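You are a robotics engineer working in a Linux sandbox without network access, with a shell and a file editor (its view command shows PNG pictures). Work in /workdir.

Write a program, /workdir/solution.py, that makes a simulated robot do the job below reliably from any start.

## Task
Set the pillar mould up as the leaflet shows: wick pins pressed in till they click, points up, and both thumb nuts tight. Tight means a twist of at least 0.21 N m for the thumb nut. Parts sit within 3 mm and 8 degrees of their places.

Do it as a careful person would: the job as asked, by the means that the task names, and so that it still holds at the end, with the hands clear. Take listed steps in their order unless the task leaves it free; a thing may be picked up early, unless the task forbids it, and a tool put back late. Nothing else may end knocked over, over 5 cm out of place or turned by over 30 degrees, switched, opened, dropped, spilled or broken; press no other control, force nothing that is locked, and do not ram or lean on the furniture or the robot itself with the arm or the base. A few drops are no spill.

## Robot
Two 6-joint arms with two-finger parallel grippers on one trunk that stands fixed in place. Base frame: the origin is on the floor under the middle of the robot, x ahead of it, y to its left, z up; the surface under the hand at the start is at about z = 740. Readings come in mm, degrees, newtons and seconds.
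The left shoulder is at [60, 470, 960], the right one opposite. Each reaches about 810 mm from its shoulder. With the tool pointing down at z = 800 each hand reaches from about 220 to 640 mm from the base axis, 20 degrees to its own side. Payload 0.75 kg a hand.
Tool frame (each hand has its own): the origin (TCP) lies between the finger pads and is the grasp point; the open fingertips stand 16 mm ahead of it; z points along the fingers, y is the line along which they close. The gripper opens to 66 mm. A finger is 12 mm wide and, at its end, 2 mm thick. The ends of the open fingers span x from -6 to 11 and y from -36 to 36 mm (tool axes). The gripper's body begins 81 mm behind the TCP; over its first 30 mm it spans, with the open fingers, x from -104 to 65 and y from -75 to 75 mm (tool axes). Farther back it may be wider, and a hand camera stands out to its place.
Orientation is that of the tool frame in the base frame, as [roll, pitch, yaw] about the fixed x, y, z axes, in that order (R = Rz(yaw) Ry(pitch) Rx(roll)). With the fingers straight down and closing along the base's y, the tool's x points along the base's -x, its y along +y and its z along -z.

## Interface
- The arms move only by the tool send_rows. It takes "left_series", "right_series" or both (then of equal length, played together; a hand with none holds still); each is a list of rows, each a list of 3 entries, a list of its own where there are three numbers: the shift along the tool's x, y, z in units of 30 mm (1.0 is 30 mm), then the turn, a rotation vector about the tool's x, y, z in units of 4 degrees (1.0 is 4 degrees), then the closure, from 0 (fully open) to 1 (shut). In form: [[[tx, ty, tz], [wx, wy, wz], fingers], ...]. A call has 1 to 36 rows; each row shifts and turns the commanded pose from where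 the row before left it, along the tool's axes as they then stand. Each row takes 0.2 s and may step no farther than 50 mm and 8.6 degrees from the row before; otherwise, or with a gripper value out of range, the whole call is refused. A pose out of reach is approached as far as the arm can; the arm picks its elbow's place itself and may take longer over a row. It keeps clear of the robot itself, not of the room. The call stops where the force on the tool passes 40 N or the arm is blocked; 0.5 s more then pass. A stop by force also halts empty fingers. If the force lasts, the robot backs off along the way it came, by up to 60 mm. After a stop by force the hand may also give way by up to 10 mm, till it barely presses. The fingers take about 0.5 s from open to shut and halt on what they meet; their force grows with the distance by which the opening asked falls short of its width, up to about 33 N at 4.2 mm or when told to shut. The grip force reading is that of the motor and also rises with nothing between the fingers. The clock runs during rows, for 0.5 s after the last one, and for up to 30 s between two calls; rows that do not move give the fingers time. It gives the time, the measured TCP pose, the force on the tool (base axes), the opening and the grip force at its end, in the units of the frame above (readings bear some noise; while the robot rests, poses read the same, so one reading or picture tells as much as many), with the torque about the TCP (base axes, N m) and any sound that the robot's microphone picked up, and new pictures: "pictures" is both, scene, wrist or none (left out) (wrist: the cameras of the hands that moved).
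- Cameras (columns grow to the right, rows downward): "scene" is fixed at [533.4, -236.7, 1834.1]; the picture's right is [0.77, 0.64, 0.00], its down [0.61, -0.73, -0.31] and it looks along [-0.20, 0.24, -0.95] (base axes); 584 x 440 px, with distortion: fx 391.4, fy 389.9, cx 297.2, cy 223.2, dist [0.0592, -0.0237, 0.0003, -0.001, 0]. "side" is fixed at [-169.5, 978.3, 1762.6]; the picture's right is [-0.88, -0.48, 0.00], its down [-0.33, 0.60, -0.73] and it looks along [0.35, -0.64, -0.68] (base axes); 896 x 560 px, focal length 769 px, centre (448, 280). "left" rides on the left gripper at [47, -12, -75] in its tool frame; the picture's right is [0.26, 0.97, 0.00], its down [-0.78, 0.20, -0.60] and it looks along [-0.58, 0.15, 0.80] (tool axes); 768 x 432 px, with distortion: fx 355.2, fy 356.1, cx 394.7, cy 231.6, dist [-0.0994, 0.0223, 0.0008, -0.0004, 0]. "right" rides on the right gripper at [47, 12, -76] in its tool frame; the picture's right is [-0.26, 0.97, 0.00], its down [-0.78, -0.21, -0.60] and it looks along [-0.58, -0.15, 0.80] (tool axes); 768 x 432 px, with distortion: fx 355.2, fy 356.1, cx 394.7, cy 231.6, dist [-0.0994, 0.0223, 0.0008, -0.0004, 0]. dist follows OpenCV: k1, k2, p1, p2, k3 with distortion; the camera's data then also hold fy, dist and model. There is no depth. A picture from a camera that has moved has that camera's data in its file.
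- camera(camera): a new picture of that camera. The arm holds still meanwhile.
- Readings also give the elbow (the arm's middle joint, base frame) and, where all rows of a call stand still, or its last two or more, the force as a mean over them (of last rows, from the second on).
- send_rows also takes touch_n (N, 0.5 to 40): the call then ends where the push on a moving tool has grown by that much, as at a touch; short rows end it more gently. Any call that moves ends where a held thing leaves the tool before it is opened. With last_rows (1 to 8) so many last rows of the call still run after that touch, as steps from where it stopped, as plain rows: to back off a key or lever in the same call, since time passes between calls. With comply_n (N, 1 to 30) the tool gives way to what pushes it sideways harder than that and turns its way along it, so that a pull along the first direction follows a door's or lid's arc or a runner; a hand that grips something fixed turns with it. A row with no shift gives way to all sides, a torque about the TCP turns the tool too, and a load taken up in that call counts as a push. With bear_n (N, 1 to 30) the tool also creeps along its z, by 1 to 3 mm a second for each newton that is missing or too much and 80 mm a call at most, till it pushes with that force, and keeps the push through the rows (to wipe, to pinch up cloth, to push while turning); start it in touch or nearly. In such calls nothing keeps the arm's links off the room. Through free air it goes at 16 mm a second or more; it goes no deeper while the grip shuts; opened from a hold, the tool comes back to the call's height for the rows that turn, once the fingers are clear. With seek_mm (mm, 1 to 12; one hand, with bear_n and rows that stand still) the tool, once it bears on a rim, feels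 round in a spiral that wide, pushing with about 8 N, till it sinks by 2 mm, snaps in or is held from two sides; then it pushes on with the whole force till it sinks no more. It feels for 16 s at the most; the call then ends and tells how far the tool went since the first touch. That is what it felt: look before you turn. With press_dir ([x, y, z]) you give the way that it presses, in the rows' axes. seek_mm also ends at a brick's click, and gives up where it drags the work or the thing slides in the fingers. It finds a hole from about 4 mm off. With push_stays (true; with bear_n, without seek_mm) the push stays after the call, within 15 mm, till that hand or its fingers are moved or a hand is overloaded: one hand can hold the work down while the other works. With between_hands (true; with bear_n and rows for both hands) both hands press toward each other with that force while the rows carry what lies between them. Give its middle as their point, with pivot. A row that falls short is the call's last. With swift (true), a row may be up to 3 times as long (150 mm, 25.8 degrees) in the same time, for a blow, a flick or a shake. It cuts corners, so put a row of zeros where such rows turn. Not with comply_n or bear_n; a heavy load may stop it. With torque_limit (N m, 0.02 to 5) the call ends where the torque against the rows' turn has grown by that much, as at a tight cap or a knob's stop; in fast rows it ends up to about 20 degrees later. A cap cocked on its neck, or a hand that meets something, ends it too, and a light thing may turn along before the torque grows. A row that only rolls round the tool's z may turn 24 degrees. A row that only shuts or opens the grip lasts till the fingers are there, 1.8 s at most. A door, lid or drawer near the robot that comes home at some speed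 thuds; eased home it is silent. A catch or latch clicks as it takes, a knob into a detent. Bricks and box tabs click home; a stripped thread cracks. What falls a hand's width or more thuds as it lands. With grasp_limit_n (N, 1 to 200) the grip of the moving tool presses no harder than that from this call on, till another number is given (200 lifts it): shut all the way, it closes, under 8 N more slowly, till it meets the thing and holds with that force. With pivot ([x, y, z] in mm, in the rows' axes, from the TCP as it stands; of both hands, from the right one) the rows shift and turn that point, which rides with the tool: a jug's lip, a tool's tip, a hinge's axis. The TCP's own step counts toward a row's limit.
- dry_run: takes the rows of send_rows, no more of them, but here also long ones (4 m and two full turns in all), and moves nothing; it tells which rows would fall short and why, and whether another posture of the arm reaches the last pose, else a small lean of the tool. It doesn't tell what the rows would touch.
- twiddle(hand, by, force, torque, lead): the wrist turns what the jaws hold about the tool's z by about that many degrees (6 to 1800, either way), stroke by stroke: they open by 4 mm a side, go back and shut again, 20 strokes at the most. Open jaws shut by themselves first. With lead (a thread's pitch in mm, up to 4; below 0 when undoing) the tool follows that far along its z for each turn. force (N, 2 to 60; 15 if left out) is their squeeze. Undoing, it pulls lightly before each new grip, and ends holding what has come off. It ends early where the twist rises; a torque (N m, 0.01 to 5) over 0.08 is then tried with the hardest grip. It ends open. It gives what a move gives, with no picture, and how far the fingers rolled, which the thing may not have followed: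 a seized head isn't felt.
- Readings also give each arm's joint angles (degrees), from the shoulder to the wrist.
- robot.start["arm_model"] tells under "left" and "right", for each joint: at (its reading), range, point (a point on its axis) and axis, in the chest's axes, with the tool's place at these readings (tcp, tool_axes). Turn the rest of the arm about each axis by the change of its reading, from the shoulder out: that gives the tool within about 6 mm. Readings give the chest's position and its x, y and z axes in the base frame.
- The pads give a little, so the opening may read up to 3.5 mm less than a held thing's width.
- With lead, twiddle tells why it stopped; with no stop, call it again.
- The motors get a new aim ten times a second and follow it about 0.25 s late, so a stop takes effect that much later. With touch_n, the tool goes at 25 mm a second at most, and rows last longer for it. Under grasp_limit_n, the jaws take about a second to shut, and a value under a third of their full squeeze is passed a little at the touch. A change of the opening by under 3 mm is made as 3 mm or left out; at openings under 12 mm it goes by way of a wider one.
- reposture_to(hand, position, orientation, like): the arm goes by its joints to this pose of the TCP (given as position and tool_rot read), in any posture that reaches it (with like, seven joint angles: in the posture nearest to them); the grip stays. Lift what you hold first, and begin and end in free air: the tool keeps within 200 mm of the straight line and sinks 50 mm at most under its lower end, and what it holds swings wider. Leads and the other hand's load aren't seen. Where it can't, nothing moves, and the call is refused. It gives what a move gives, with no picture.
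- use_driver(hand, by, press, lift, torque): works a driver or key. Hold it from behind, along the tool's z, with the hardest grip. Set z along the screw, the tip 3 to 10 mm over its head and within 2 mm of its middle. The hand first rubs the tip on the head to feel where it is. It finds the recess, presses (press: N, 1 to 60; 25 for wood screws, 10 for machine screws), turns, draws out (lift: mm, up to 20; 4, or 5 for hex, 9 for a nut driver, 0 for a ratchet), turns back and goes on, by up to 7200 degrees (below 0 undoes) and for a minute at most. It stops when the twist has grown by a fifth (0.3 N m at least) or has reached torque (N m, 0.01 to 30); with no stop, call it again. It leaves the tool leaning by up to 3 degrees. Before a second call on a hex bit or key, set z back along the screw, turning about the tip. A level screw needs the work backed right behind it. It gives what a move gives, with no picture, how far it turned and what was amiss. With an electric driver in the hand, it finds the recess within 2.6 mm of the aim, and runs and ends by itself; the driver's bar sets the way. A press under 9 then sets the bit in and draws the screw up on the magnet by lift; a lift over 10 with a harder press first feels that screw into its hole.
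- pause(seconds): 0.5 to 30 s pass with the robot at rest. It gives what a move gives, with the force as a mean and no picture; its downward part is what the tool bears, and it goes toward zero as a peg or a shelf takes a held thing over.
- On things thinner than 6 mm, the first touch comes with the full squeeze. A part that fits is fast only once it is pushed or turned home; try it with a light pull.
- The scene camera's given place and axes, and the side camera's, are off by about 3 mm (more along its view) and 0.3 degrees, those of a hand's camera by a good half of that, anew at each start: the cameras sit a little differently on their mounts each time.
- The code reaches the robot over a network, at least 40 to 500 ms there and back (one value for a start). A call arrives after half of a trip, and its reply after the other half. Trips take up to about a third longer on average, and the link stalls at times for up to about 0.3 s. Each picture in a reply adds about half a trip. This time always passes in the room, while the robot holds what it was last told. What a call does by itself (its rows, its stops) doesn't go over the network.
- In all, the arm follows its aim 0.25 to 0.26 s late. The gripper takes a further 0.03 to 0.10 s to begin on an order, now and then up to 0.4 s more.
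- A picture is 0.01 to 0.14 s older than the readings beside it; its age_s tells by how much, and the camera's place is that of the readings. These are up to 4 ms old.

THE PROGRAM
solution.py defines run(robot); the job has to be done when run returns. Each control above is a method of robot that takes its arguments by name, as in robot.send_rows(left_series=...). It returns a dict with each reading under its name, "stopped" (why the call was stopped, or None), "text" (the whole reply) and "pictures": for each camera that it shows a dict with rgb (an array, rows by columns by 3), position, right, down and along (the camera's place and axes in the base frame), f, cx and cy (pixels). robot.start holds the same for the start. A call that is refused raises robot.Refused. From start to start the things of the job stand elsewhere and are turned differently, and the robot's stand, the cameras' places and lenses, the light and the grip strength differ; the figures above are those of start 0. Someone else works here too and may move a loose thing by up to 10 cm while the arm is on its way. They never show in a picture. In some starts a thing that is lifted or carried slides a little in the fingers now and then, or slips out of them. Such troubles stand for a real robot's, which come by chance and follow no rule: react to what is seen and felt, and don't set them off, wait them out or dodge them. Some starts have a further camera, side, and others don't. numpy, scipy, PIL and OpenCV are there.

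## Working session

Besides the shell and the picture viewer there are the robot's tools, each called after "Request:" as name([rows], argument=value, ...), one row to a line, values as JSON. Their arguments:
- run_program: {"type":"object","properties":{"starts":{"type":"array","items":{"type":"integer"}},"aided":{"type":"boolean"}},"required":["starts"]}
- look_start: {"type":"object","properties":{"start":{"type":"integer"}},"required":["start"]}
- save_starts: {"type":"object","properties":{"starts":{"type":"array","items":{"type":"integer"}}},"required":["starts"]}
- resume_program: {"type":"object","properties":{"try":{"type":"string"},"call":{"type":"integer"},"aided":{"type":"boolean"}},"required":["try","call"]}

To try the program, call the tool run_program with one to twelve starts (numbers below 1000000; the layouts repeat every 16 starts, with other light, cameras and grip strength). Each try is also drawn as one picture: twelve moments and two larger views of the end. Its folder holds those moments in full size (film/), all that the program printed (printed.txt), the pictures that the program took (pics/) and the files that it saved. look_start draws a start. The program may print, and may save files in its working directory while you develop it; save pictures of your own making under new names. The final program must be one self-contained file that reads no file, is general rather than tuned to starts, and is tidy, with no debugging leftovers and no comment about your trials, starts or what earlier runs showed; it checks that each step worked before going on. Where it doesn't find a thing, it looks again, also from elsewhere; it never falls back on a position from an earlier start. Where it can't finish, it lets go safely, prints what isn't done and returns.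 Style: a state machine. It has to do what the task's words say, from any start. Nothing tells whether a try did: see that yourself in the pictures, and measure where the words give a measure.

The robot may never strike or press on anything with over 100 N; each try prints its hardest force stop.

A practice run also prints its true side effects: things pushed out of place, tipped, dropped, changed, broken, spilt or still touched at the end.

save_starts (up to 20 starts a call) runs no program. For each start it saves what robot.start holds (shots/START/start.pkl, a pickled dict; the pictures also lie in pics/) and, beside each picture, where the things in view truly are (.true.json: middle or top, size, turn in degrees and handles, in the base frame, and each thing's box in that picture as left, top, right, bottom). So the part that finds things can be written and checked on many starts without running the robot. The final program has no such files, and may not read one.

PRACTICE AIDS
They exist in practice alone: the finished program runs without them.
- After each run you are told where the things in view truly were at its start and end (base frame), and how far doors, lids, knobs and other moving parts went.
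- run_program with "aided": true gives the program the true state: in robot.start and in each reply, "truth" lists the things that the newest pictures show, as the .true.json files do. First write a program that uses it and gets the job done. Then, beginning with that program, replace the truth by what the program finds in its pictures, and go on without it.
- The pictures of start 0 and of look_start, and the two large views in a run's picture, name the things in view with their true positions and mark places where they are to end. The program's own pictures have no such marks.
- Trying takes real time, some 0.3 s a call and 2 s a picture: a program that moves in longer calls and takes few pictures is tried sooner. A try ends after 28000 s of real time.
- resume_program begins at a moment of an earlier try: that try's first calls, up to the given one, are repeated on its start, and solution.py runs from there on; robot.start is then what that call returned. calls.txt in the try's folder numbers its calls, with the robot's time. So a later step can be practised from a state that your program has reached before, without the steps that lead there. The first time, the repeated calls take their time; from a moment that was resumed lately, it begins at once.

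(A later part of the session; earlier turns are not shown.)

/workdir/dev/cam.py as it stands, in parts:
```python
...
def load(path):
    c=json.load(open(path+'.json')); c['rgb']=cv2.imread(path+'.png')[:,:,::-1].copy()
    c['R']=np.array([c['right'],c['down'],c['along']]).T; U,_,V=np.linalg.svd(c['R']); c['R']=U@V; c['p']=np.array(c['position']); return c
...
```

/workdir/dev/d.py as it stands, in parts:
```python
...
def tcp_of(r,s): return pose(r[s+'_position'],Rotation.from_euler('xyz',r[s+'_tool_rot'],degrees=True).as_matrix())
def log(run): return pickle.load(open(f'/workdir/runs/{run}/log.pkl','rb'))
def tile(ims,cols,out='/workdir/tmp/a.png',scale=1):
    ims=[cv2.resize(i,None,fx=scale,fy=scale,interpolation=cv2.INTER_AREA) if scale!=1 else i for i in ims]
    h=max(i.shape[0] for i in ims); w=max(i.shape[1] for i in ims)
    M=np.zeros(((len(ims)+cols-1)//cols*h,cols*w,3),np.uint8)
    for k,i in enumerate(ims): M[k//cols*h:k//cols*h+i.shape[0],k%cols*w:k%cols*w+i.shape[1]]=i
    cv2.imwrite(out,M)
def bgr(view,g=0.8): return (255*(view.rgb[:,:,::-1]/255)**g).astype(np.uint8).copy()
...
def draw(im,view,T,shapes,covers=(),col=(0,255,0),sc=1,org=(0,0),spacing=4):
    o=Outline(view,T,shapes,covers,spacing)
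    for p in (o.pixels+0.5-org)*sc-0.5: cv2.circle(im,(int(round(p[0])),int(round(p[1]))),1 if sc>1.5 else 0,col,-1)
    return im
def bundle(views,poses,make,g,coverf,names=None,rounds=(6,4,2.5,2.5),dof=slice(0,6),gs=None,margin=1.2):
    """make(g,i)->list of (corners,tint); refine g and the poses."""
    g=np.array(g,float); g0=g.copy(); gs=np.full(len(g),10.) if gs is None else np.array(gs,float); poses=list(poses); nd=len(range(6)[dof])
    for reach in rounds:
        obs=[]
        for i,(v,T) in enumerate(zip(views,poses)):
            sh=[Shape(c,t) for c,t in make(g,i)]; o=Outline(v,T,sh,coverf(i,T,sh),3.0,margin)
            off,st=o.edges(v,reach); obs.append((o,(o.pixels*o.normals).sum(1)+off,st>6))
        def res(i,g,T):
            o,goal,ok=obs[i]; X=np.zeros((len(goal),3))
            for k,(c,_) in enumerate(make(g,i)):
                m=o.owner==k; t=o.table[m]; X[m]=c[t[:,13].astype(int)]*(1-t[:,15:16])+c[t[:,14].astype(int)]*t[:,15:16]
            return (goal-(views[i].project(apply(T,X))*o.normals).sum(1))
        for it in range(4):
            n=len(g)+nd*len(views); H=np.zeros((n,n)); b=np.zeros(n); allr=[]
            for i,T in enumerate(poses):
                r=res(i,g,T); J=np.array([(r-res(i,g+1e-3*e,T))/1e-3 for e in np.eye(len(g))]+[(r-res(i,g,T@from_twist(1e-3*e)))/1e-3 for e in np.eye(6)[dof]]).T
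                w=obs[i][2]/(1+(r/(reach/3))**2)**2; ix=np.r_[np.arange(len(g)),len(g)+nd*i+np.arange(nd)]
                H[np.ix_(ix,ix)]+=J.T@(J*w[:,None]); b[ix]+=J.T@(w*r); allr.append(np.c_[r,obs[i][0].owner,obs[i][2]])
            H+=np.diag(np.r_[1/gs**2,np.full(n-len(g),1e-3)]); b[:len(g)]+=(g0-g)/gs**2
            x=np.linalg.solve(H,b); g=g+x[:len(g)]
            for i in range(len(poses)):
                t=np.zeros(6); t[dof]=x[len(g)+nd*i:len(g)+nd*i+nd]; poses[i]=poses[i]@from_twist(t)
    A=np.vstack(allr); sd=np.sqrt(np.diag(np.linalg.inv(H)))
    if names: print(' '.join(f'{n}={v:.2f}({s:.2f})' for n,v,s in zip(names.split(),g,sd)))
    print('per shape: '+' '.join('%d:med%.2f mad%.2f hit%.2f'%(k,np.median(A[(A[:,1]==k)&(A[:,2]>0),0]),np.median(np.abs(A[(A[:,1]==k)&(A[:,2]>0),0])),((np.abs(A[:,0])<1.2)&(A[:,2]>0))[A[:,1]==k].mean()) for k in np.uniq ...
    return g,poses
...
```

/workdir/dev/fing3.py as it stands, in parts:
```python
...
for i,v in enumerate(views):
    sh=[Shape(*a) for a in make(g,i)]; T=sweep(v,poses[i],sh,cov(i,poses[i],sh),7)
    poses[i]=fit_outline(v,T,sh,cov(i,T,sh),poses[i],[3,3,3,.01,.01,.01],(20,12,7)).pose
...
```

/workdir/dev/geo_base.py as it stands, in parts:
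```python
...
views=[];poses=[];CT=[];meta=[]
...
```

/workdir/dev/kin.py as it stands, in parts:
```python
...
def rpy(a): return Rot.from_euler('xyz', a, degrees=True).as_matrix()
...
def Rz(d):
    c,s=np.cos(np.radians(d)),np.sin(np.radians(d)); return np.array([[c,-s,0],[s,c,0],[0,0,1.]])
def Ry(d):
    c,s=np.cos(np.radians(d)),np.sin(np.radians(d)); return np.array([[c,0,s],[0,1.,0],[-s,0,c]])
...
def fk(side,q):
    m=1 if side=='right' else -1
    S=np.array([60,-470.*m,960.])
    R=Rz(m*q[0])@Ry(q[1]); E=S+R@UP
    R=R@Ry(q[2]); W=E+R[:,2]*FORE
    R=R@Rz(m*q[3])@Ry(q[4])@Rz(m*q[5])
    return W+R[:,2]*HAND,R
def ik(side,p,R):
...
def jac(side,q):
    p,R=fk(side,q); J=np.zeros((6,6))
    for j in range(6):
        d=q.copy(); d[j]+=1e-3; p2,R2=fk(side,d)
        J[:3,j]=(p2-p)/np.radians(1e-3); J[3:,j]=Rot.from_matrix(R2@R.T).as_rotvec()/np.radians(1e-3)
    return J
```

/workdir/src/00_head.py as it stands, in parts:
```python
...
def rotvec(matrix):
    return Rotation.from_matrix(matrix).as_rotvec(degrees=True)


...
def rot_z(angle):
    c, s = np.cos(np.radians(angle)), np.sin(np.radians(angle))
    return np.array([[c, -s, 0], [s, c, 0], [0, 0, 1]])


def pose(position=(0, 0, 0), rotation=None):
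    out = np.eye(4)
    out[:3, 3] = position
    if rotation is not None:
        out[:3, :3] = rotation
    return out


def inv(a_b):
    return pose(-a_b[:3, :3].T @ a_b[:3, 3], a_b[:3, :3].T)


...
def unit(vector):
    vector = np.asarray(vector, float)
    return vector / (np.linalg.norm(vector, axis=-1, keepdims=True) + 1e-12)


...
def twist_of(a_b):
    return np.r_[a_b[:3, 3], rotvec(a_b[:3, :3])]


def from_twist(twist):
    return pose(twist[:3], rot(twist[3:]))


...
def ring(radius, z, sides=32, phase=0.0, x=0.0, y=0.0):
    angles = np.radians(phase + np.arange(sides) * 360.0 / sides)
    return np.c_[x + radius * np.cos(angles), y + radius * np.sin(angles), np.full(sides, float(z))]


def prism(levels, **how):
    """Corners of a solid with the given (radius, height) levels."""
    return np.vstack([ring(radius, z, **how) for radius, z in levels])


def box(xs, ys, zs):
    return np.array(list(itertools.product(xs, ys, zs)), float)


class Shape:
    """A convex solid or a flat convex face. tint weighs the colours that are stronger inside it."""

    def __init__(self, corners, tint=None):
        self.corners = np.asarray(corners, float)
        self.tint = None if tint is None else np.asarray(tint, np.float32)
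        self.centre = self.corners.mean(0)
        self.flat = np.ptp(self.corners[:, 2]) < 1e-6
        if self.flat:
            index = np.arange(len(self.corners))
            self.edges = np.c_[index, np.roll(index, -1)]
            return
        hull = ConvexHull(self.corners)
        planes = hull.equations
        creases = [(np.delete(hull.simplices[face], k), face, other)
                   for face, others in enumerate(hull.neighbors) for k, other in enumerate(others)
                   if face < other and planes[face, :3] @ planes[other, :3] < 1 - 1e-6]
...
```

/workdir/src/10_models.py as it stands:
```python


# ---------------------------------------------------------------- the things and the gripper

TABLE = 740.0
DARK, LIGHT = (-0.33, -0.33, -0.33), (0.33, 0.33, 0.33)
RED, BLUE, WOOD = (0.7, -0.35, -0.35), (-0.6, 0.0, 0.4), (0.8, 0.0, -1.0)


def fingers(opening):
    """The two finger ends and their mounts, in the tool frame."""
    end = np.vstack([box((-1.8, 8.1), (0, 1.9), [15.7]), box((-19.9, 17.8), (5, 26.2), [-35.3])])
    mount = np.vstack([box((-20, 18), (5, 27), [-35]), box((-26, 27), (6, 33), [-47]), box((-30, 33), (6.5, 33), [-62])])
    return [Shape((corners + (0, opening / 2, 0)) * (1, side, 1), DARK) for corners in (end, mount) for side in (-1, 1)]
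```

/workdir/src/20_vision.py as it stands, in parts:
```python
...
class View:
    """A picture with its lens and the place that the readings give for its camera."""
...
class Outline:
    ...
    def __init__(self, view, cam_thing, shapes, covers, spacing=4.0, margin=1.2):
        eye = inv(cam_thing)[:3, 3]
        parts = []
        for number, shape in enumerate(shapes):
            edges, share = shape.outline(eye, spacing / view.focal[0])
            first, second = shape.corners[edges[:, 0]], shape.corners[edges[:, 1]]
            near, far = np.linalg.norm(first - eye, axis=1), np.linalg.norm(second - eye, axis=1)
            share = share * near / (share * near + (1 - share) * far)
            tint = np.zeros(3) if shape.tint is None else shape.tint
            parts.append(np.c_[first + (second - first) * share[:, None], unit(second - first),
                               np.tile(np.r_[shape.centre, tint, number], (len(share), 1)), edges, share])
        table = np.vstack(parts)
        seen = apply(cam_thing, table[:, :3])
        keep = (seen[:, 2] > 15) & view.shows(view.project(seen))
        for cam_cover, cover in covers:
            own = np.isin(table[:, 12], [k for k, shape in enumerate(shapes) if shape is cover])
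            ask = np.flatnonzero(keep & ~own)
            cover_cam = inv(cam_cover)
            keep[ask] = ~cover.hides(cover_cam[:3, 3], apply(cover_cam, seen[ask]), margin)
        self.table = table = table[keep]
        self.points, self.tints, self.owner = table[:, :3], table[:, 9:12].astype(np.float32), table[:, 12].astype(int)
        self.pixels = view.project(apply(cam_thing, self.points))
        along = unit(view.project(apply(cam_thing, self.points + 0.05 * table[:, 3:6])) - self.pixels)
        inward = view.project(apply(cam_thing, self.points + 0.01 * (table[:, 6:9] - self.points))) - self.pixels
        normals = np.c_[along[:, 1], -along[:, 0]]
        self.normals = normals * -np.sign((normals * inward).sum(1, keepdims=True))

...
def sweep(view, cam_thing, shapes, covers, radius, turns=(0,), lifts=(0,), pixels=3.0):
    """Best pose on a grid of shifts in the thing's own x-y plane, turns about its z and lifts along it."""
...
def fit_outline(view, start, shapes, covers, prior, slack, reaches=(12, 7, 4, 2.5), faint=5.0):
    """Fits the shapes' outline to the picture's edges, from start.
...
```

View /workdir/tmp/a.png

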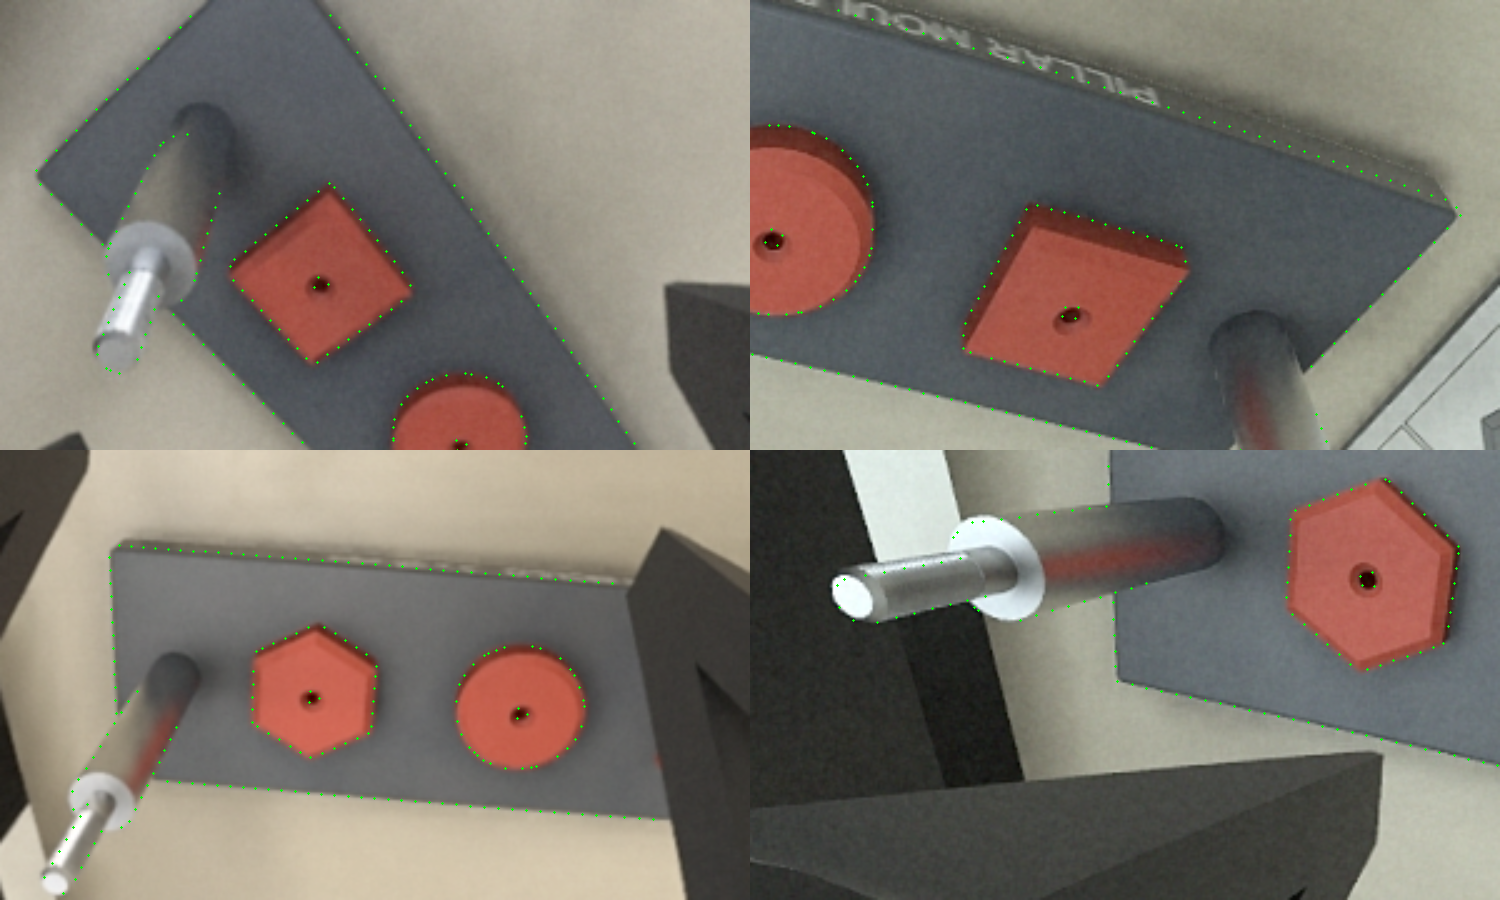

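```bash
cd /workdir; python3 - <<'EOF'
import re
p='src/00_head.py'; s=open(p).read()
s=s.replace('''    """A convex solid or a flat convex face. tint weighs the colours that are stronger inside it."""

    def __init__(self, corners, tint=None):
        self.corners = np.asarray(corners, float)
''','''    """A convex solid or a flat convex face.

    tint weighs the colours that are stronger inside it; its outline counts between the given heights.
    """

    def __init__(self, corners, tint=None, heights=(-np.inf, np.inf)):
        self.corners, self.heights = np.asarray(corners, float), heights
''')
open(p,'w').write(s)
p='src/20_vision.py'; s=open(p).read()
s=s.replace('''            parts.append(np.c_[first + (second - first) * share[:, None], unit(second - first),
                               np.tile(np.r_[shape.centre, tint, number], (len(share), 1)), edges, share])
''','''            part = np.c_[first + (second - first) * share[:, None], unit(second - first),
                         np.tile(np.r_[shape.centre, tint, number], (len(share), 1)), edges, share]
            parts.append(part[(part[:, 2] > shape.heights[0]) & (part[:, 2] < shape.heights[1])])
''')
open(p,'w').write(s)
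p='dev/d.py'; s=open(p).read()
s=s.replace("sh=[Shape(c,t) for c,t in make(g,i)]","sh=[Shape(*a) for a in make(g,i)]").replace("for k,(c,_) in enumerate","for k,(c,*_) in enumerate")
open(p,'w').write(s)
EOF
cd dev; cat > geo_base2.py <<'EOF'
exec(open('geo_base.py').read().split('cov=lambda i,T,sh')[0])
names='d zp zb zc zs rr rs rh zh hr D zsh rp rt wx wy'
def make(g,i):
    d,zp,zb,zc,zs,rr,rs,rh,zh,hr,D,zsh,rp,rt,wx,wy=g
    lv=lambda r,k:[(r*k,zb),(r*k,zc),((r-3)*k,zs)]
    return [(box((-wx,wx),(-wy,wy),(0,zp)),DARK,(zp-.1,99)),(prism(lv(rs,2**.5),sides=4,phase=45,x=-d),RED),(prism(lv(rr,1),sides=48),RED),(prism(lv(rh,2/3**.5),sides=6,phase=30,x=d),RED)]+[(ring(hr,zh,24,x=k*d),(-.7,0,0)) for k in (-1,0,1)]+[(prism(l,sides=32,x=k*D),None,(l[0][1]+.1,200)) for k in(-1,1) for l in ([(rp,zp+30),(rp,zsh)],[(rt,zsh+10),(rt,137.8),(rt-1.0,139)])]
g=[72,17,18,27,30,22,19,21,27,2.2,122,103,9,3.6,145,45]
poses=pickle.load(open('../tmp/base.pkl','rb'))[0]
foot=[Shape(prism([(9,14),(9,44)],sides=16,x=k*122)) for k in(-1,1)]+[Shape(prism([(4,103),(4,110)],sides=16,x=k*122)) for k in(-1,1)]
# add the close views of a post
for run,ks in (('004_start0',('post',)),('007_start0',('','down'))):
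    for e in log(run):
        if e['tag'] in ks and e['r']['pictures']:
            v=View(e['r']['pictures']['left']); ct=CT[-1]; T0=ct@inv(tcp_of(e['r'],'left'))@meta[-1][4]
            sh=[Shape(*a) for a in make(g,0)]; cov=lambda T:[(ct,f) for f in F]+[(T,p) for p in sh[7:]+foot]
            T=sweep(v,T0,sh[:4],cov(T0),30,pixels=4); r=fit_outline(v,T,sh[:4],cov(T),T0,[20,20,20,5,5,5],(20,12,7,4)); r=fit_outline(v,r.pose,sh,cov(r.pose),T0,[20,20,20,5,5,5],(7,4,2.5))
            print(run,r.share,r.count)
            if r.share>.7: views.append(v);poses.append(r.pose);CT.append(ct)
cov=lambda i,T,sh:[(CT[i],f) for f in F]+[(T,p) for p in sh[7:]+foot]
g,poses=bundle(views,poses,make,g,cov,names,rounds=(4,2.5,2.5),gs=[.001]+[10]*15)
pickle.dump((poses[:len(meta)],CT,meta),open('../tmp/base2.pkl','wb'))
ims=[]
for i,(x,y) in ((len(views)-1,(250,60)),(len(views)-2,(250,20))):
    sh=[Shape(*a) for a in make(g,i)]
    ims.append(draw(cv2.resize(bgr(views[i])[y:y+320,x:x+260],None,fx=2.5,fy=2.5),views[i],poses[i],sh,cov(i,poses[i],sh),spacing=5,sc=2.5,org=(x,y)))
tile(ims,2)
EOF
time python3 geo_base2.py; cat > err.py <<'EOF'
from d import *
import kin
poses,CT,meta=pickle.load(open('../tmp/base2.pkl','rb'))
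for run in ('008_start7','008_start0','008_start16'):
    rows=[]
    for T,ct,m in zip(poses,CT,meta):
        if m[0]!=run: continue
        s=m[1]; true=m[4]@inv(T)@ct; rd=m[3]
        q=kin.ik(s,rd[:3,3],rd[:3,:3]); qt=kin.ik(s,true[:3,3],true[:3,:3])
        rows.append(np.r_[true[:3,3]-rd[:3,3],rotvec(true[:3,:3]@rd[:3,:3].T),q,(qt-q) if qt is not None else np.full(6,np.nan)])
        if run=='008_start7' and (m[2]=='small' or len(rows)%3==0): print(m[2][0],rows[-1][:6].round(1),rows[-1][6:12].round(1),rows[-1][12:])
    R=np.array(rows); print(run,'mean',np.nanmean(R[:26],0)[[0,1,2,3,4,5,12,13,14,15,16,17]],'\n   std',np.nanstd(R[:26],0)[[0,1,2,3,4,5,12,13,14,15,16,17]],'\n small std',np.nanstd(R[26:],0)[[0,1,2,3,4,5,12,13,14,15,16,17]])
EOF
python3 err.py
```

```text
004_start0 0.9005847953216374 154
004_start0 0.24786324786324787 29
007_start0 0.9573333333333334 359
007_start0 0.875 371
d=72.00(0.00) zp=16.75(0.10) zb=18.71(0.08) zc=27.25(0.07) zs=30.55(0.15) rr=21.91(0.01) rs=18.86(0.01) rh=20.89(0.01) zh=27.42(0.09) hr=2.20(0.02) D=122.01(0.03) zsh=103.53(0.07) rp=8.83(0.01) rt=3.96(0.01) wx=144.93(0.04) wy=44.85(0.02)
per shape: 0:med-0.00 mad0.07 hit0.99 1:med0.01 mad0.21 hit0.95 2:med-0.00 mad0.19 hit0.97 3:med-0.01 mad0.18 hit0.94 4:med0.10 mad0.26 hit0.94 5:med0.00 mad0.20 hit0.93 6:med-0.03 mad0.18 hit0.98 7:med-0.10 mad0.26 hit0.74 8:med0.01 mad0.24 hit0.72 9:med0.06 mad0.22 hit0.93 10:med-0.03 mad0.27 hit0.82
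r [-2.3  0.1  0.7  1.   1.3 -1. ] [50.2  7.  95.4 17.9 79.  88.4] [-0.53 -0.35  0.67  1.67 -0.25  0.01]
r [-2.6  0.4  0.7  1.2  1.1 -0.8] [43.2  9.3 89.2 14.  82.7 57.8] [-0.52 -0.43  0.74  1.71 -0.31 -0.01]
r [-1.9 -2.8  0.5  1.   1.6 -1.3] [ 53.   -2.  117.9  -5.8  57.2  48. ] [-1.09 -0.5   0.37  2.16  0.28 -0.74]
r [ 0.2  0.7  1.7  1.5  0.8 -1.5] [ 28.1  -7.6 125.7  19.9  60.7 -15.8] [-1.   -0.15  0.2   1.93  0.14 -0.4 ]
r [-2.3 -1.  -0.9  1.5  1.3 -1. ] [ 43.6  23.2  75.1  -0.9  95.9 -14.4] [-0.8  -0.5   0.96  1.93 -0.52 -0.14]
r [-2.2 -0.9 -0.4  1.4  1.4 -0.9] [ 43.1  10.2  91.1  -0.1  88.1 -40.9] [-0.9  -0.36  0.6   1.92 -0.17 -0.34]
r [-2.1 -1.4 -1.4  1.3  1.4 -0.9] [ 44.5   3.   98.3 -10.2  74.9 -63.6] [-0.9  -0.31  0.47  1.94 -0.14 -0.32]
r [-1.2 -0.8 -2.1  1.6  1.2 -0.9] [  32.5   14.    86.   -11.3   76.6 -101.3] [-0.89 -0.04  0.22  2.02 -0.08 -0.3 ]
s [-3.1 -4.7 -1.2  2.4  0.8 -1.3] [ 40.5  12.7  98.4  -0.   68.8 -29.5] [-1.42 -1.46  2.37  2.59 -1.86 -1.13]
s [-5.1 -9.3 -2.1  4.   0.1 -1.2] [ 40.   13.6  97.1  -0.   69.2 -30. ] [-2.14 -3.05  4.9   3.51 -4.25 -2.36]
s [-5.  -9.8 -2.2  4.2  0.1 -1.1] [ 40.   13.6  97.   -0.   69.2 -30. ] [-2.28 -3.11  5.03  3.68 -4.39 -2.7 ]
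s [-4.5 -8.4 -2.   3.6  0.2 -1.2] [ 40.2  13.6  97.4   0.   69.2 -29.9] [-1.99 -2.67  4.33  3.27 -3.74 -2.11]
s [-3.8 -6.7 -1.6  3.1  0.5 -1.2] [ 40.5  13.6  97.9  -0.   69.  -29.6] [-1.76 -2.1   3.42  3.04 -2.86 -1.73]
s [-3.2 -4.7 -1.1  2.5  0.7 -1.3] [ 40.9  13.6  98.4  -0.   68.9 -29.2] [-1.42 -1.52  2.46  2.62 -1.98 -1.16]
s [-2.2 -3.4 -0.9  2.1  0.9 -1.4] [ 41.3  13.2  99.8   0.   68.4 -28.8] [-1.25 -1.    1.66  2.34 -1.29 -0.83]
s [-2.7 -4.9 -1.   2.5  0.8 -1.3] [ 42.   13.2  99.6   0.   68.4 -28.1] [-1.49 -1.45  2.33  2.62 -1.87 -1.25]
s [-2.9 -4.4 -1.2  2.3  0.9 -1.3] [ 42.7  13.1  98.6  -0.   68.7 -27.4] [-1.32 -1.34  2.2   2.48 -1.74 -1.01]
s [-2.9 -4.5 -1.2  2.4  0.8 -1.3] [ 42.7  13.1  98.6  -0.   68.7 -27.4] [-1.36 -1.41  2.32  2.53 -1.87 -1.05]
s [-2.7 -3.3 -0.9  2.   0.9 -1.3] [ 42.3  13.1  98.8   0.   68.7 -27.7] [-1.14 -1.08  1.78  2.26 -1.36 -0.69]
s [-2.7 -5.  -1.1  2.5  0.9 -1.3] [ 42.1  13.1  99.1   0.   68.6 -27.9] [-1.49 -1.44  2.34  2.63 -1.85 -1.25]
s [-3.  -6.4 -0.9  3.   0.6 -1.2] [ 41.7  13.1  99.6   0.1  68.4 -28.3] [-1.77 -1.93  3.02  2.92 -2.53 -1.81]
s [-1.6 -2.2 -0.7  1.7  1.2 -1.3] [ 41.2  12.4 100.7  -0.   68.1 -28.8] [-1.15 -0.52  0.92  2.24 -0.56 -0.73]
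s [-2.  -2.5 -0.7  1.8  1.1 -1.3] [ 41.1  11.7 100.2   0.   69.9 -28.9] [-1.16 -0.7   1.17  2.22 -0.78 -0.72]
s [-1.8 -1.8 -0.4  1.5  1.2 -1.2] [ 41.   11.   98.7   0.   72.1 -29. ] [-1.03 -0.48  0.78  2.07 -0.38 -0.52]
s [-1.8 -1.5 -0.5  1.5  1.2 -1.3] [ 41.   11.   98.7   0.   71.4 -29. ] [-0.98 -0.44  0.75  2.04 -0.37 -0.42]
s [-3.1 -5.8 -1.2  2.7  0.8 -1.2] [ 41.   10.9  99.3   0.1  70.3 -29. ] [-1.66 -1.69  2.64  2.75 -2.05 -1.5 ]
s [-1.9 -2.3 -0.6  1.7  1.1 -1.3] [ 41.   10.9 100.1  -0.   69.2 -29. ] [-1.12 -0.64  1.03  2.21 -0.64 -0.64]
s [-2.3 -4.1 -1.1  2.2  0.9 -1.3] [ 41.   10.9 100.6   0.1  68.2 -29. ] [-1.36 -1.14  1.87  2.43 -1.44 -0.99]
s [-2.3 -4.7 -1.2  2.4  0.9 -1.3] [ 41.   11.2 102.    0.1  66.  -29.1] [-1.54 -1.25  2.07  2.67 -1.65 -1.39]
008_start7 mean [-1.38 -1.   -0.75  1.3   1.34 -1.1  -0.89 -0.21  0.49  2.   -0.14 -0.37] 
   std [1.35 1.1  2.58 0.69 0.21 0.25 0.36 0.33 0.31 0.55 0.43 0.78] 
 small std [0.97 2.26 0.48 0.73 0.32 0.07 0.35 0.76 1.21 0.44 1.13 0.6 ]
008_start0 mean [ 3.39  1.32 -0.41  2.41 -1.44 -1.2   0.75  0.86 -1.13 -2.72  1.18  0.12] 
   std [1.47 0.81 1.99 0.26 0.32 0.29 0.19 0.23 0.49 0.17 0.33 0.26] 
 small std [0.23 0.15 0.1  0.04 0.05 0.08 0.03 0.04 0.05 0.04 0.04 0.07]
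008_start16 mean [ 3.43  1.39 -0.09  2.32 -1.36 -0.96  0.68  0.83 -1.14 -2.59  1.21  0.25] 
   std [1.34 0.84 1.85 0.25 0.33 0.3  0.14 0.18 0.39 0.11 0.26 0.2 ] 
 small std [0.2  0.14 0.16 0.03 0.05 0.1  0.03 0.03 0.06 0.03 0.05 0.05]
real	0m41.696s
user	0m39.595s
sys	0m1.620s
```

View /workdir/tmp/a.png

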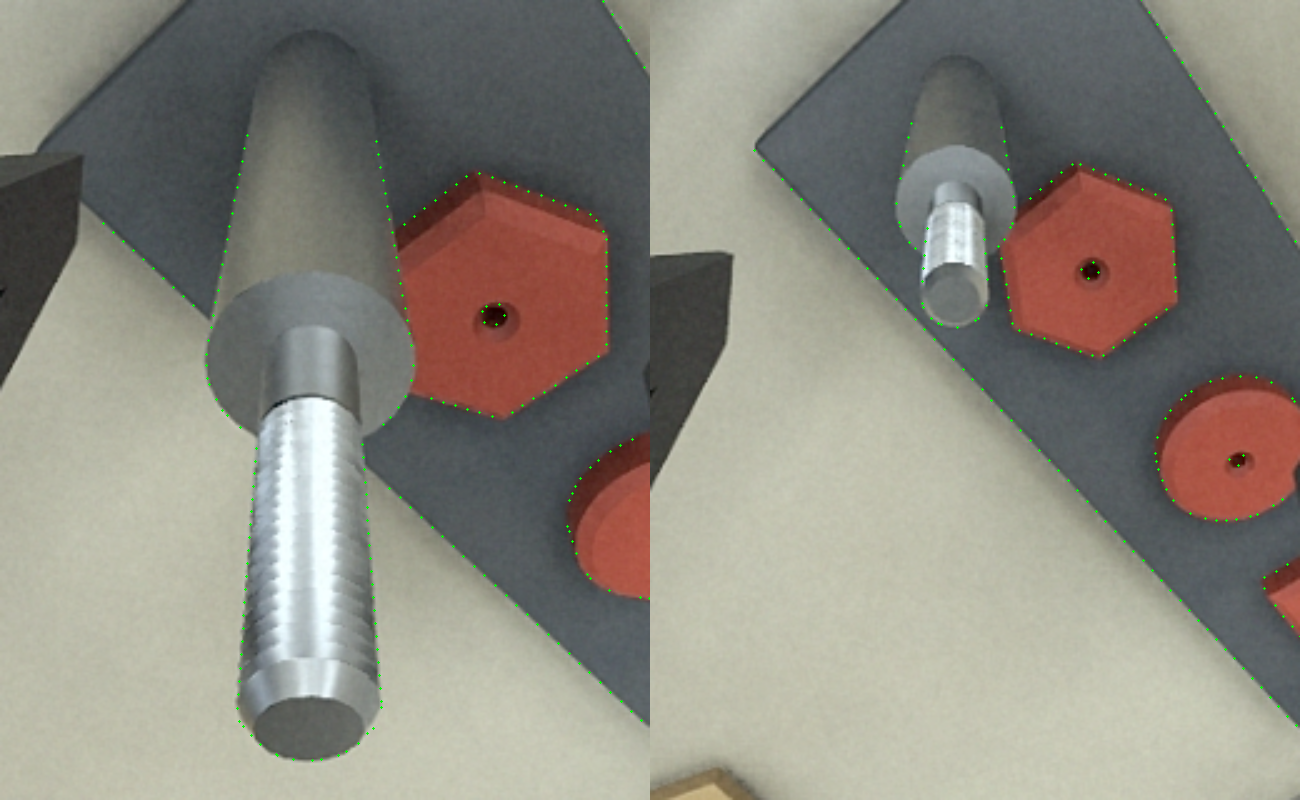

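```bash
cd /workdir; cat >> src/10_models.py <<'EOF'


PLATE_TOP, SEAT_TOP, SHOULDER, POST_TOP = 18.0, 30.0, 103.5, 139.0
SEAT_X = {"square": -72.0, "round": 0.0, "hexagonal": 72.0}
POST_X = (-122.0, 122.0)
SECTION = {"square": (4, 45.0), "round": (48, 0.0), "hexagonal": (6, 30.0)}
SEAT_RADIUS = {"square": 18.9, "round": 21.9, "hexagonal": 20.9}


def section(kind, levels, x=0.0):
    """A prism with a tube's cross-section; the levels give the distance from its axis to its walls."""
    sides, phase = SECTION[kind]
    return prism([(radius / np.cos(np.pi / sides), z) for radius, z in levels], sides=sides, phase=phase, x=x)


PLATE = Shape(box((-145, 145), (-44.9, 44.9), (0, 16.8)), DARK, (16.7, 20))
SEATS = {kind: Shape(section(kind, [(radius, 18.6), (radius, 27.2), (radius - 3, 30.4)], SEAT_X[kind]), RED)
         for kind, radius in SEAT_RADIUS.items()}
BORES = {kind: Shape(ring(2.2, 27.4, 24, x=x), (-0.7, 0, 0)) for kind, x in SEAT_X.items()}
PILLARS = [Shape(prism([(8.9, PLATE_TOP), (8.9, SHOULDER)], x=x), None, (50, 200)) for x in POST_X]
STUDS = [Shape(prism([(4, SHOULDER), (4, 137.8), (3, POST_TOP)], x=x), None, (118, 200)) for x in POST_X]
EOF
cd dev; cat > err2.py <<'EOF'
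from d import *
import kin
poses,CT,meta=pickle.load(open('../tmp/base2.pkl','rb'))
sh=[PLATE,*SEATS.values(),*BORES.values(),*PILLARS,*STUDS]; F=fingers(66)
def levers(s,q):
    m=1 if s=='right' else -1
    R1=kin.Rz(m*q[0]); R=R1@kin.Ry(q[1]); E=R@kin.UP; R3=R@kin.Ry(q[2]); W=E+R3[:,2]*300; R4=R3@kin.Rz(m*q[3]); R6=R4@kin.Ry(q[4])@kin.Rz(m*q[5]); H=W+R6@[-10,0,90]
    g=np.array([0,0,-1.]); t=lambda P,O,a:np.cross(P-O,g)@a/300
    return np.array([t(H,0,R1[:,1])+.8*t((E+W)/2,0,R1[:,1])+.6*t(E*.7,0,R1[:,1]),t(H,E,R1[:,1])+.8*t((E+W)/2,E,R1[:,1]),t(H,W,m*R3[:,2]),t(H,W,R4[:,1])])
k=0
for run in ('008_start7','008_start0','008_start16'):
    D=[]
    for e in [e for e in log(run) if e['tag'] in('rand','small')]:
        T,ct,m=poses[k],CT[k],meta[k];k+=1; s=m[1]; v=View(e['r']['pictures'][s])
        r=fit_outline(v,T,sh,[(ct,f) for f in F]+[(T,p) for p in PILLARS+STUDS],T,[20,20,20,5,5,5],(4,2.5,2.5))
        q=kin.ik(s,m[3][:3,3],m[3][:3,:3])
        C=r.spread+np.diag([.2,.2,.2,.05,.05,.05])**2
        D.append((q,levers(s,q),r.pose,np.linalg.inv(np.linalg.cholesky(C)),kin.ik(s,e['cp'],e['cR'])-q))
    print('typical sd',np.sqrt(np.diag(r.spread)))
    for name,sd in (('offs',[3]*6+[1e-3]*4+[1e-3]*6+[1e-3]*6),('flex',[3]*6+[2]*4+[1e-3]*6+[1e-3]*6),('flex+cam',[3]*6+[2]*4+[1,1,1,.3,.3,.3]+[1e-3]*6),('+lag',[3]*6+[2]*4+[1,1,1,.3,.3,.3]+[1]*6)):
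        sd=np.array(sd+[3,3,3,1])
        def errs(x):
            WB=m[4]@pose(x[22:25],rot_z(x[25])); out=[]
            for q,l,T,W,lag in D:
                qq=q+x[:6]+x[16:22]*lag; qq[1:5]+=x[6:10]*l
                out.append(twist_of(inv(T)@ct@from_twist(x[10:16])@inv(pose(*kin.fk(s,qq)))@WB))
            return np.array(out)
        f=lambda x:np.r_[np.concatenate([d[3]@e for d,e in zip(D,errs(x))]),x/sd]
        r=least_squares(f,np.zeros(26)); print(run,name,'rms',errs(r.x)[:26].std(0),'chi %.2f'%np.sqrt(np.mean(r.fun**2)),'\n    ',r.x[sd>.01])
EOF
python3 err2.py
```

```text
typical sd [0.07 0.12 0.19 0.13 0.13 0.09]
008_start7 offs rms [0.46 0.65 0.83 0.3  0.3  0.17] chi 1.62 
     [-0.84 -0.37  0.28  2.    0.06  0.01  0.08  0.93  1.48 -0.28]
008_start7 flex rms [0.43 0.58 0.78 0.3  0.29 0.18] chi 1.55 
     [-0.84 -0.37  0.44  2.   -0.06  0.03  0.03 -0.08 -1.05 -0.41  0.19  1.16  0.92 -0.3 ]
008_start7 flex+cam rms [0.45 0.55 0.8  0.25 0.28 0.18] chi 1.42 
     [-0.84 -0.29  0.12  2.01 -0.02 -0.04  0.02  0.17 -0.92 -0.87 -0.74 -0.05  0.14 -0.08  0.16  0.   -0.11  0.55  0.69 -0.23]
008_start7 +lag rms [0.43 0.55 0.8  0.25 0.28 0.19] chi 1.41 
     [-0.84 -0.22  0.1   2.   -0.03 -0.02  0.    0.16 -1.01 -0.86 -0.72 -0.09  0.22 -0.07  0.16  0.   -0.03  0.   -0.03 -0.01 -0.05 -0.05 -0.04  0.69  0.8  -0.25]
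typical sd [0.09 0.12 0.29 0.14 0.18 0.08]
008_start0 offs rms [0.39 0.42 0.28 0.13 0.14 0.06] chi 1.14 
     [ 0.73  0.07 -0.14 -2.78  0.97  0.01  2.53 -2.34  1.1  -0.06]
008_start0 flex rms [0.39 0.38 0.29 0.13 0.15 0.06] chi 1.13 
     [ 0.73  0.39  0.01 -2.78  0.99  0.01 -0.06 -0.24 -0.06  0.18  2.   -1.88  0.71 -0.06]
008_start0 flex+cam rms [0.14 0.25 0.29 0.1  0.11 0.06] chi 0.66 
     [ 0.69  0.27  0.16 -2.72  0.88 -0.27 -0.04 -0.24  0.73  0.55 -0.04 -0.19 -1.7   0.14 -0.07 -0.    2.15 -2.39 -1.26 -0.33]
008_start0 +lag rms [0.14 0.22 0.28 0.1  0.1  0.06] chi 0.61 
     [ 0.69  0.06  0.28 -2.74  0.88 -0.26  0.   -0.24  0.97  0.63 -0.05 -0.18 -1.61  0.13 -0.06 -0.    0.02 -0.01  0.02  0.09  0.07  0.04  2.54 -2.71 -0.97 -0.33]
typical sd [0.08 0.12 0.25 0.15 0.15 0.07]
008_start16 offs rms [0.46 0.5  0.31 0.11 0.12 0.08] chi 1.07 
     [ 0.65  0.15 -0.16 -2.68  0.91 -0.08  2.1  -2.33  0.32 -0.32]
008_start16 flex rms [0.42 0.39 0.35 0.12 0.12 0.08] chi 1.01 
     [ 0.65  0.76  0.02 -2.68  0.89 -0.06 -0.11 -0.36 -0.73  0.14  0.97 -1.36 -0.77 -0.31]
008_start16 flex+cam rms [0.27 0.23 0.3  0.11 0.12 0.07] chi 0.73 
     [ 0.66  0.38 -0.18 -2.69  0.81 -0.07 -0.06  0.01  0.72  0.56 -0.16 -0.   -1.5  -0.04 -0.06 -0.    1.99 -2.24 -1.87 -0.32]
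008_start16 +lag rms [0.27 0.21 0.29 0.11 0.12 0.07] chi 0.72 
     [ 0.66  0.31 -0.15 -2.71  0.81 -0.08 -0.05  0.02  0.78  0.37 -0.19 -0.01 -1.37 -0.04 -0.05 -0.    0.02 -0.   -0.01  0.05 -0.03  0.04  2.17 -2.41 -1.6  -0.34]
```

```bash
cd /workdir/dev; cat > ja.py <<'EOF'
from kin import *; import pickle
np.set_printoptions(suppress=True,linewidth=200,precision=2)
for run in ('008_start0','008_start7','008_start16','004_start0','006_start0'):
    Lg=pickle.load(open(f'../runs/{run}/log.pkl','rb'))[1:]
    E=[];T=[];D=[];prev=None;RR=[]
    for e in Lg:
        r=e['r'];s=e['side'];R=rpy(r[s+'_tool_rot']);q=ik(s,r[s+'_position'],R);qc=ik(s,e['cp'],e['cR'])
        J=jac(s,q); F=np.array(r.get(s+'_mean force',r[s+'_wrist_force'])); tau=J[:3].T@F/1000+J[3:].T@np.cross(-R[:,2]*.2,F)
        if run=='006_start0' and e['tag']: print(e['tag'],'e',q-qc,'F',F,'tauTCP',J[:3].T@F/1000,'T',r[s+'_wrist_torque'])
        if prev is not None and e['tag']!='grip':
            E.append(q-qc);T.append(tau);D.append(q-prev);RR.append(-J[2,1:3])
        prev=q
    E=np.array(E);T=np.array(T);D=np.array(D);RR=np.array(RR)
    if run=='006_start0': break
    for j in range(6):
        a=np.polyfit(T[:,j],E[:,j],1); P=D[:,j]>.5; N=D[:,j]<-.5
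        print(run,j,'K %.0f off %.2f res %.3f taumax %.2f'%(57.3/a[0],a[1],np.std(E[:,j]-np.polyval(a,T[:,j])),np.abs(T[:,j]).max()) if j<3 else '','| + %.2f(%.2f) - %.2f(%.2f)'%(np.median(E[P,j]),E[P,j].std(),np.median(E[N,j]),E[N,j].std()), np.linalg.lstsq(np.c_[T[:,j],RR[:,j-1]/500,np.ones(len(E))],E[:,j],rcond=None)[0] if j in(1,2) else '')
EOF
python3 ja.py
```

```text
008_start0 0 K 101 off 0.05 res 0.122 taumax 0.52 | + -0.04(0.20) - 0.21(0.11) 
008_start0 1 K 131 off 0.43 res 0.209 taumax 3.47 | + -0.32(0.18) - 1.63(0.25) [ 0.46  1.32 -0.74]
008_start0 2 K 246 off -0.22 res 0.269 taumax 2.16 | + -0.59(0.22) - 0.27(0.30) [ 0.23 -0.38 -0.01]
008_start0 3  | + -0.34(0.21) - -0.16(0.22) 
008_start0 4  | + -0.02(0.20) - 0.36(0.18) 
008_start0 5  | + 0.09(0.20) - 0.22(0.22) 
008_start7 0 K 100 off 0.01 res 0.116 taumax 0.41 | + -0.05(0.13) - 0.19(0.10) 
008_start7 1 K 131 off 0.22 res 0.200 taumax 3.57 | + -0.49(0.18) - 1.41(0.27) [ 0.46  1.66 -1.09]
008_start7 2 K 250 off -0.18 res 0.196 taumax 2.42 | + -0.56(0.25) - 0.39(0.30) [ 0.25  1.8  -1.19]
008_start7 3  | + -0.32(0.25) - -0.07(0.14) 
008_start7 4  | + 0.02(0.24) - 0.41(0.13) 
008_start7 5  | + -0.25(0.11) - 0.30(0.19) 
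008_start16 0 K 195 off 0.09 res 0.161 taumax 0.46 | + 0.06(0.17) - 0.22(0.14) 
008_start16 1 K 126 off 0.35 res 0.277 taumax 3.42 | + -0.58(0.24) - 1.63(0.26) [ 0.48  1.26 -0.76]
008_start16 2 K 205 off -0.07 res 0.403 taumax 2.17 | + -0.55(0.32) - 0.54(0.46) [ 0.27 -2.1   1.12]
008_start16 3  | + -0.52(0.27) - -0.38(0.20) 
008_start16 4  | + -0.10(0.29) - 0.48(0.19) 
008_start16 5  | + 0.10(0.25) - 0.40(0.25) 
004_start0 0 K 169 off -0.06 res 0.321 taumax 0.68 | + -0.18(0.37) - 0.20(0.13) 
004_start0 1 K 142 off 0.14 res 0.214 taumax 3.94 | + -0.56(0.19) - 1.25(0.47) [ 0.44  0.99 -0.77]
004_start0 2 K 221 off -0.10 res 0.220 taumax 2.22 | + -0.46(0.19) - 0.48(0.32) [ 0.26 -0.3   0.08]
004_start0 3  | + -0.20(1.21) - 0.24(0.43) 
004_start0 4  | + -0.07(0.18) - 0.49(0.30) 
004_start0 5  | + -0.27(0.33) - 0.35(0.86) 
down e [ 0.01 -0.4  -0.56 -0.39  0.44  0.24] F [ 1.6 -2.7  5.3] tauTCP [ 0.3  -3.11 -2.45  0.09 -0.62  0.  ] T [0.26, 0.23, 0.0]
shut e [ 0.19 -0.33 -0.28 -0.08  0.53  0.44] F [ 1.83 -4.08  9.14] tauTCP [ 0.65 -5.15 -3.82  0.22 -0.85  0.  ] T [0.26, 0.53, 0.08]
lift e [ 0.21  0.78 -0.14 -0.08 -0.72  0.46] F [ 3.7 -6.4 -4.8] tauTCP [ 0.72  0.95 -1.58  0.24 -1.44  0.  ] T [-0.32, -0.19, 0.07]
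lift e [ 0.2   1.84 -0.05 -0.39 -0.48  0.64] F [  2.3  -3.5 -11.9] tauTCP [ 0.3   4.86  1.25  0.11 -0.88  0.  ] T [-0.39, -0.32, 0.04]
lift e [ 0.18  2.87  0.17 -0.47 -0.23  0.28] F [  0.8  -1.1 -16.9] tauTCP [ 0.07  7.66  3.4   0.04 -0.44  0.  ] T [-0.37, -0.51, -0.07]
lift e [ 0.11  3.78  0.5  -0.51 -0.28  0.17] F [  2.3  -2.3 -21.9] tauTCP [-0.08  9.55  3.76 -0.01 -0.95  0.  ] T [-0.32, -0.49, -0.06]
lift e [ 0.06  4.79  0.53 -0.45 -0.31  0.11] F [  5.2  -6.3 -25.1] tauTCP [ 0.17 10.1   2.59  0.08 -2.06  0.  ] T [-0.32, -0.42, -0.03]
lower e [ 0.01 -0.09 -0.45 -0.21  1.73  0.34] F [-2.4  2.5 11.5] tauTCP [ 0.05 -4.82 -1.44  0.01  0.74  0.  ] T [0.53, 0.4, -0.07]
drag e [-1.44 -0.01  0.43 -1.31  0.84 -0.28] F [-7.  20.7 -0.4] tauTCP [-3.81  4.03  7.35 -1.23  4.13  0.  ] T [-0.31, 0.04, 0.02]
turn e [ -0.35   0.28  -0.81  -0.8   -0.23 -13.75] F [-1.2  1.2  1.1] tauTCP [ 0.12 -0.27  0.29  0.04  0.33  0.  ] T [0.08, 0.11, 0.03]
open e [ -0.38   0.3   -0.86  -0.69  -0.17 -13.83] F [-0.67  1.07  0.49] tauTCP [-0.06 -0.03  0.31 -0.02  0.25  0.  ] T [-0.01, 0.08, 0.0]
up e [ -0.32   1.41   0.7   -0.67  -1.07 -13.86] F [ 0.2  0.2 -6.7] tauTCP [-0.14  3.47  1.98 -0.04 -0.02  0.  ] T [-0.23, -0.13, 0.01]
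```

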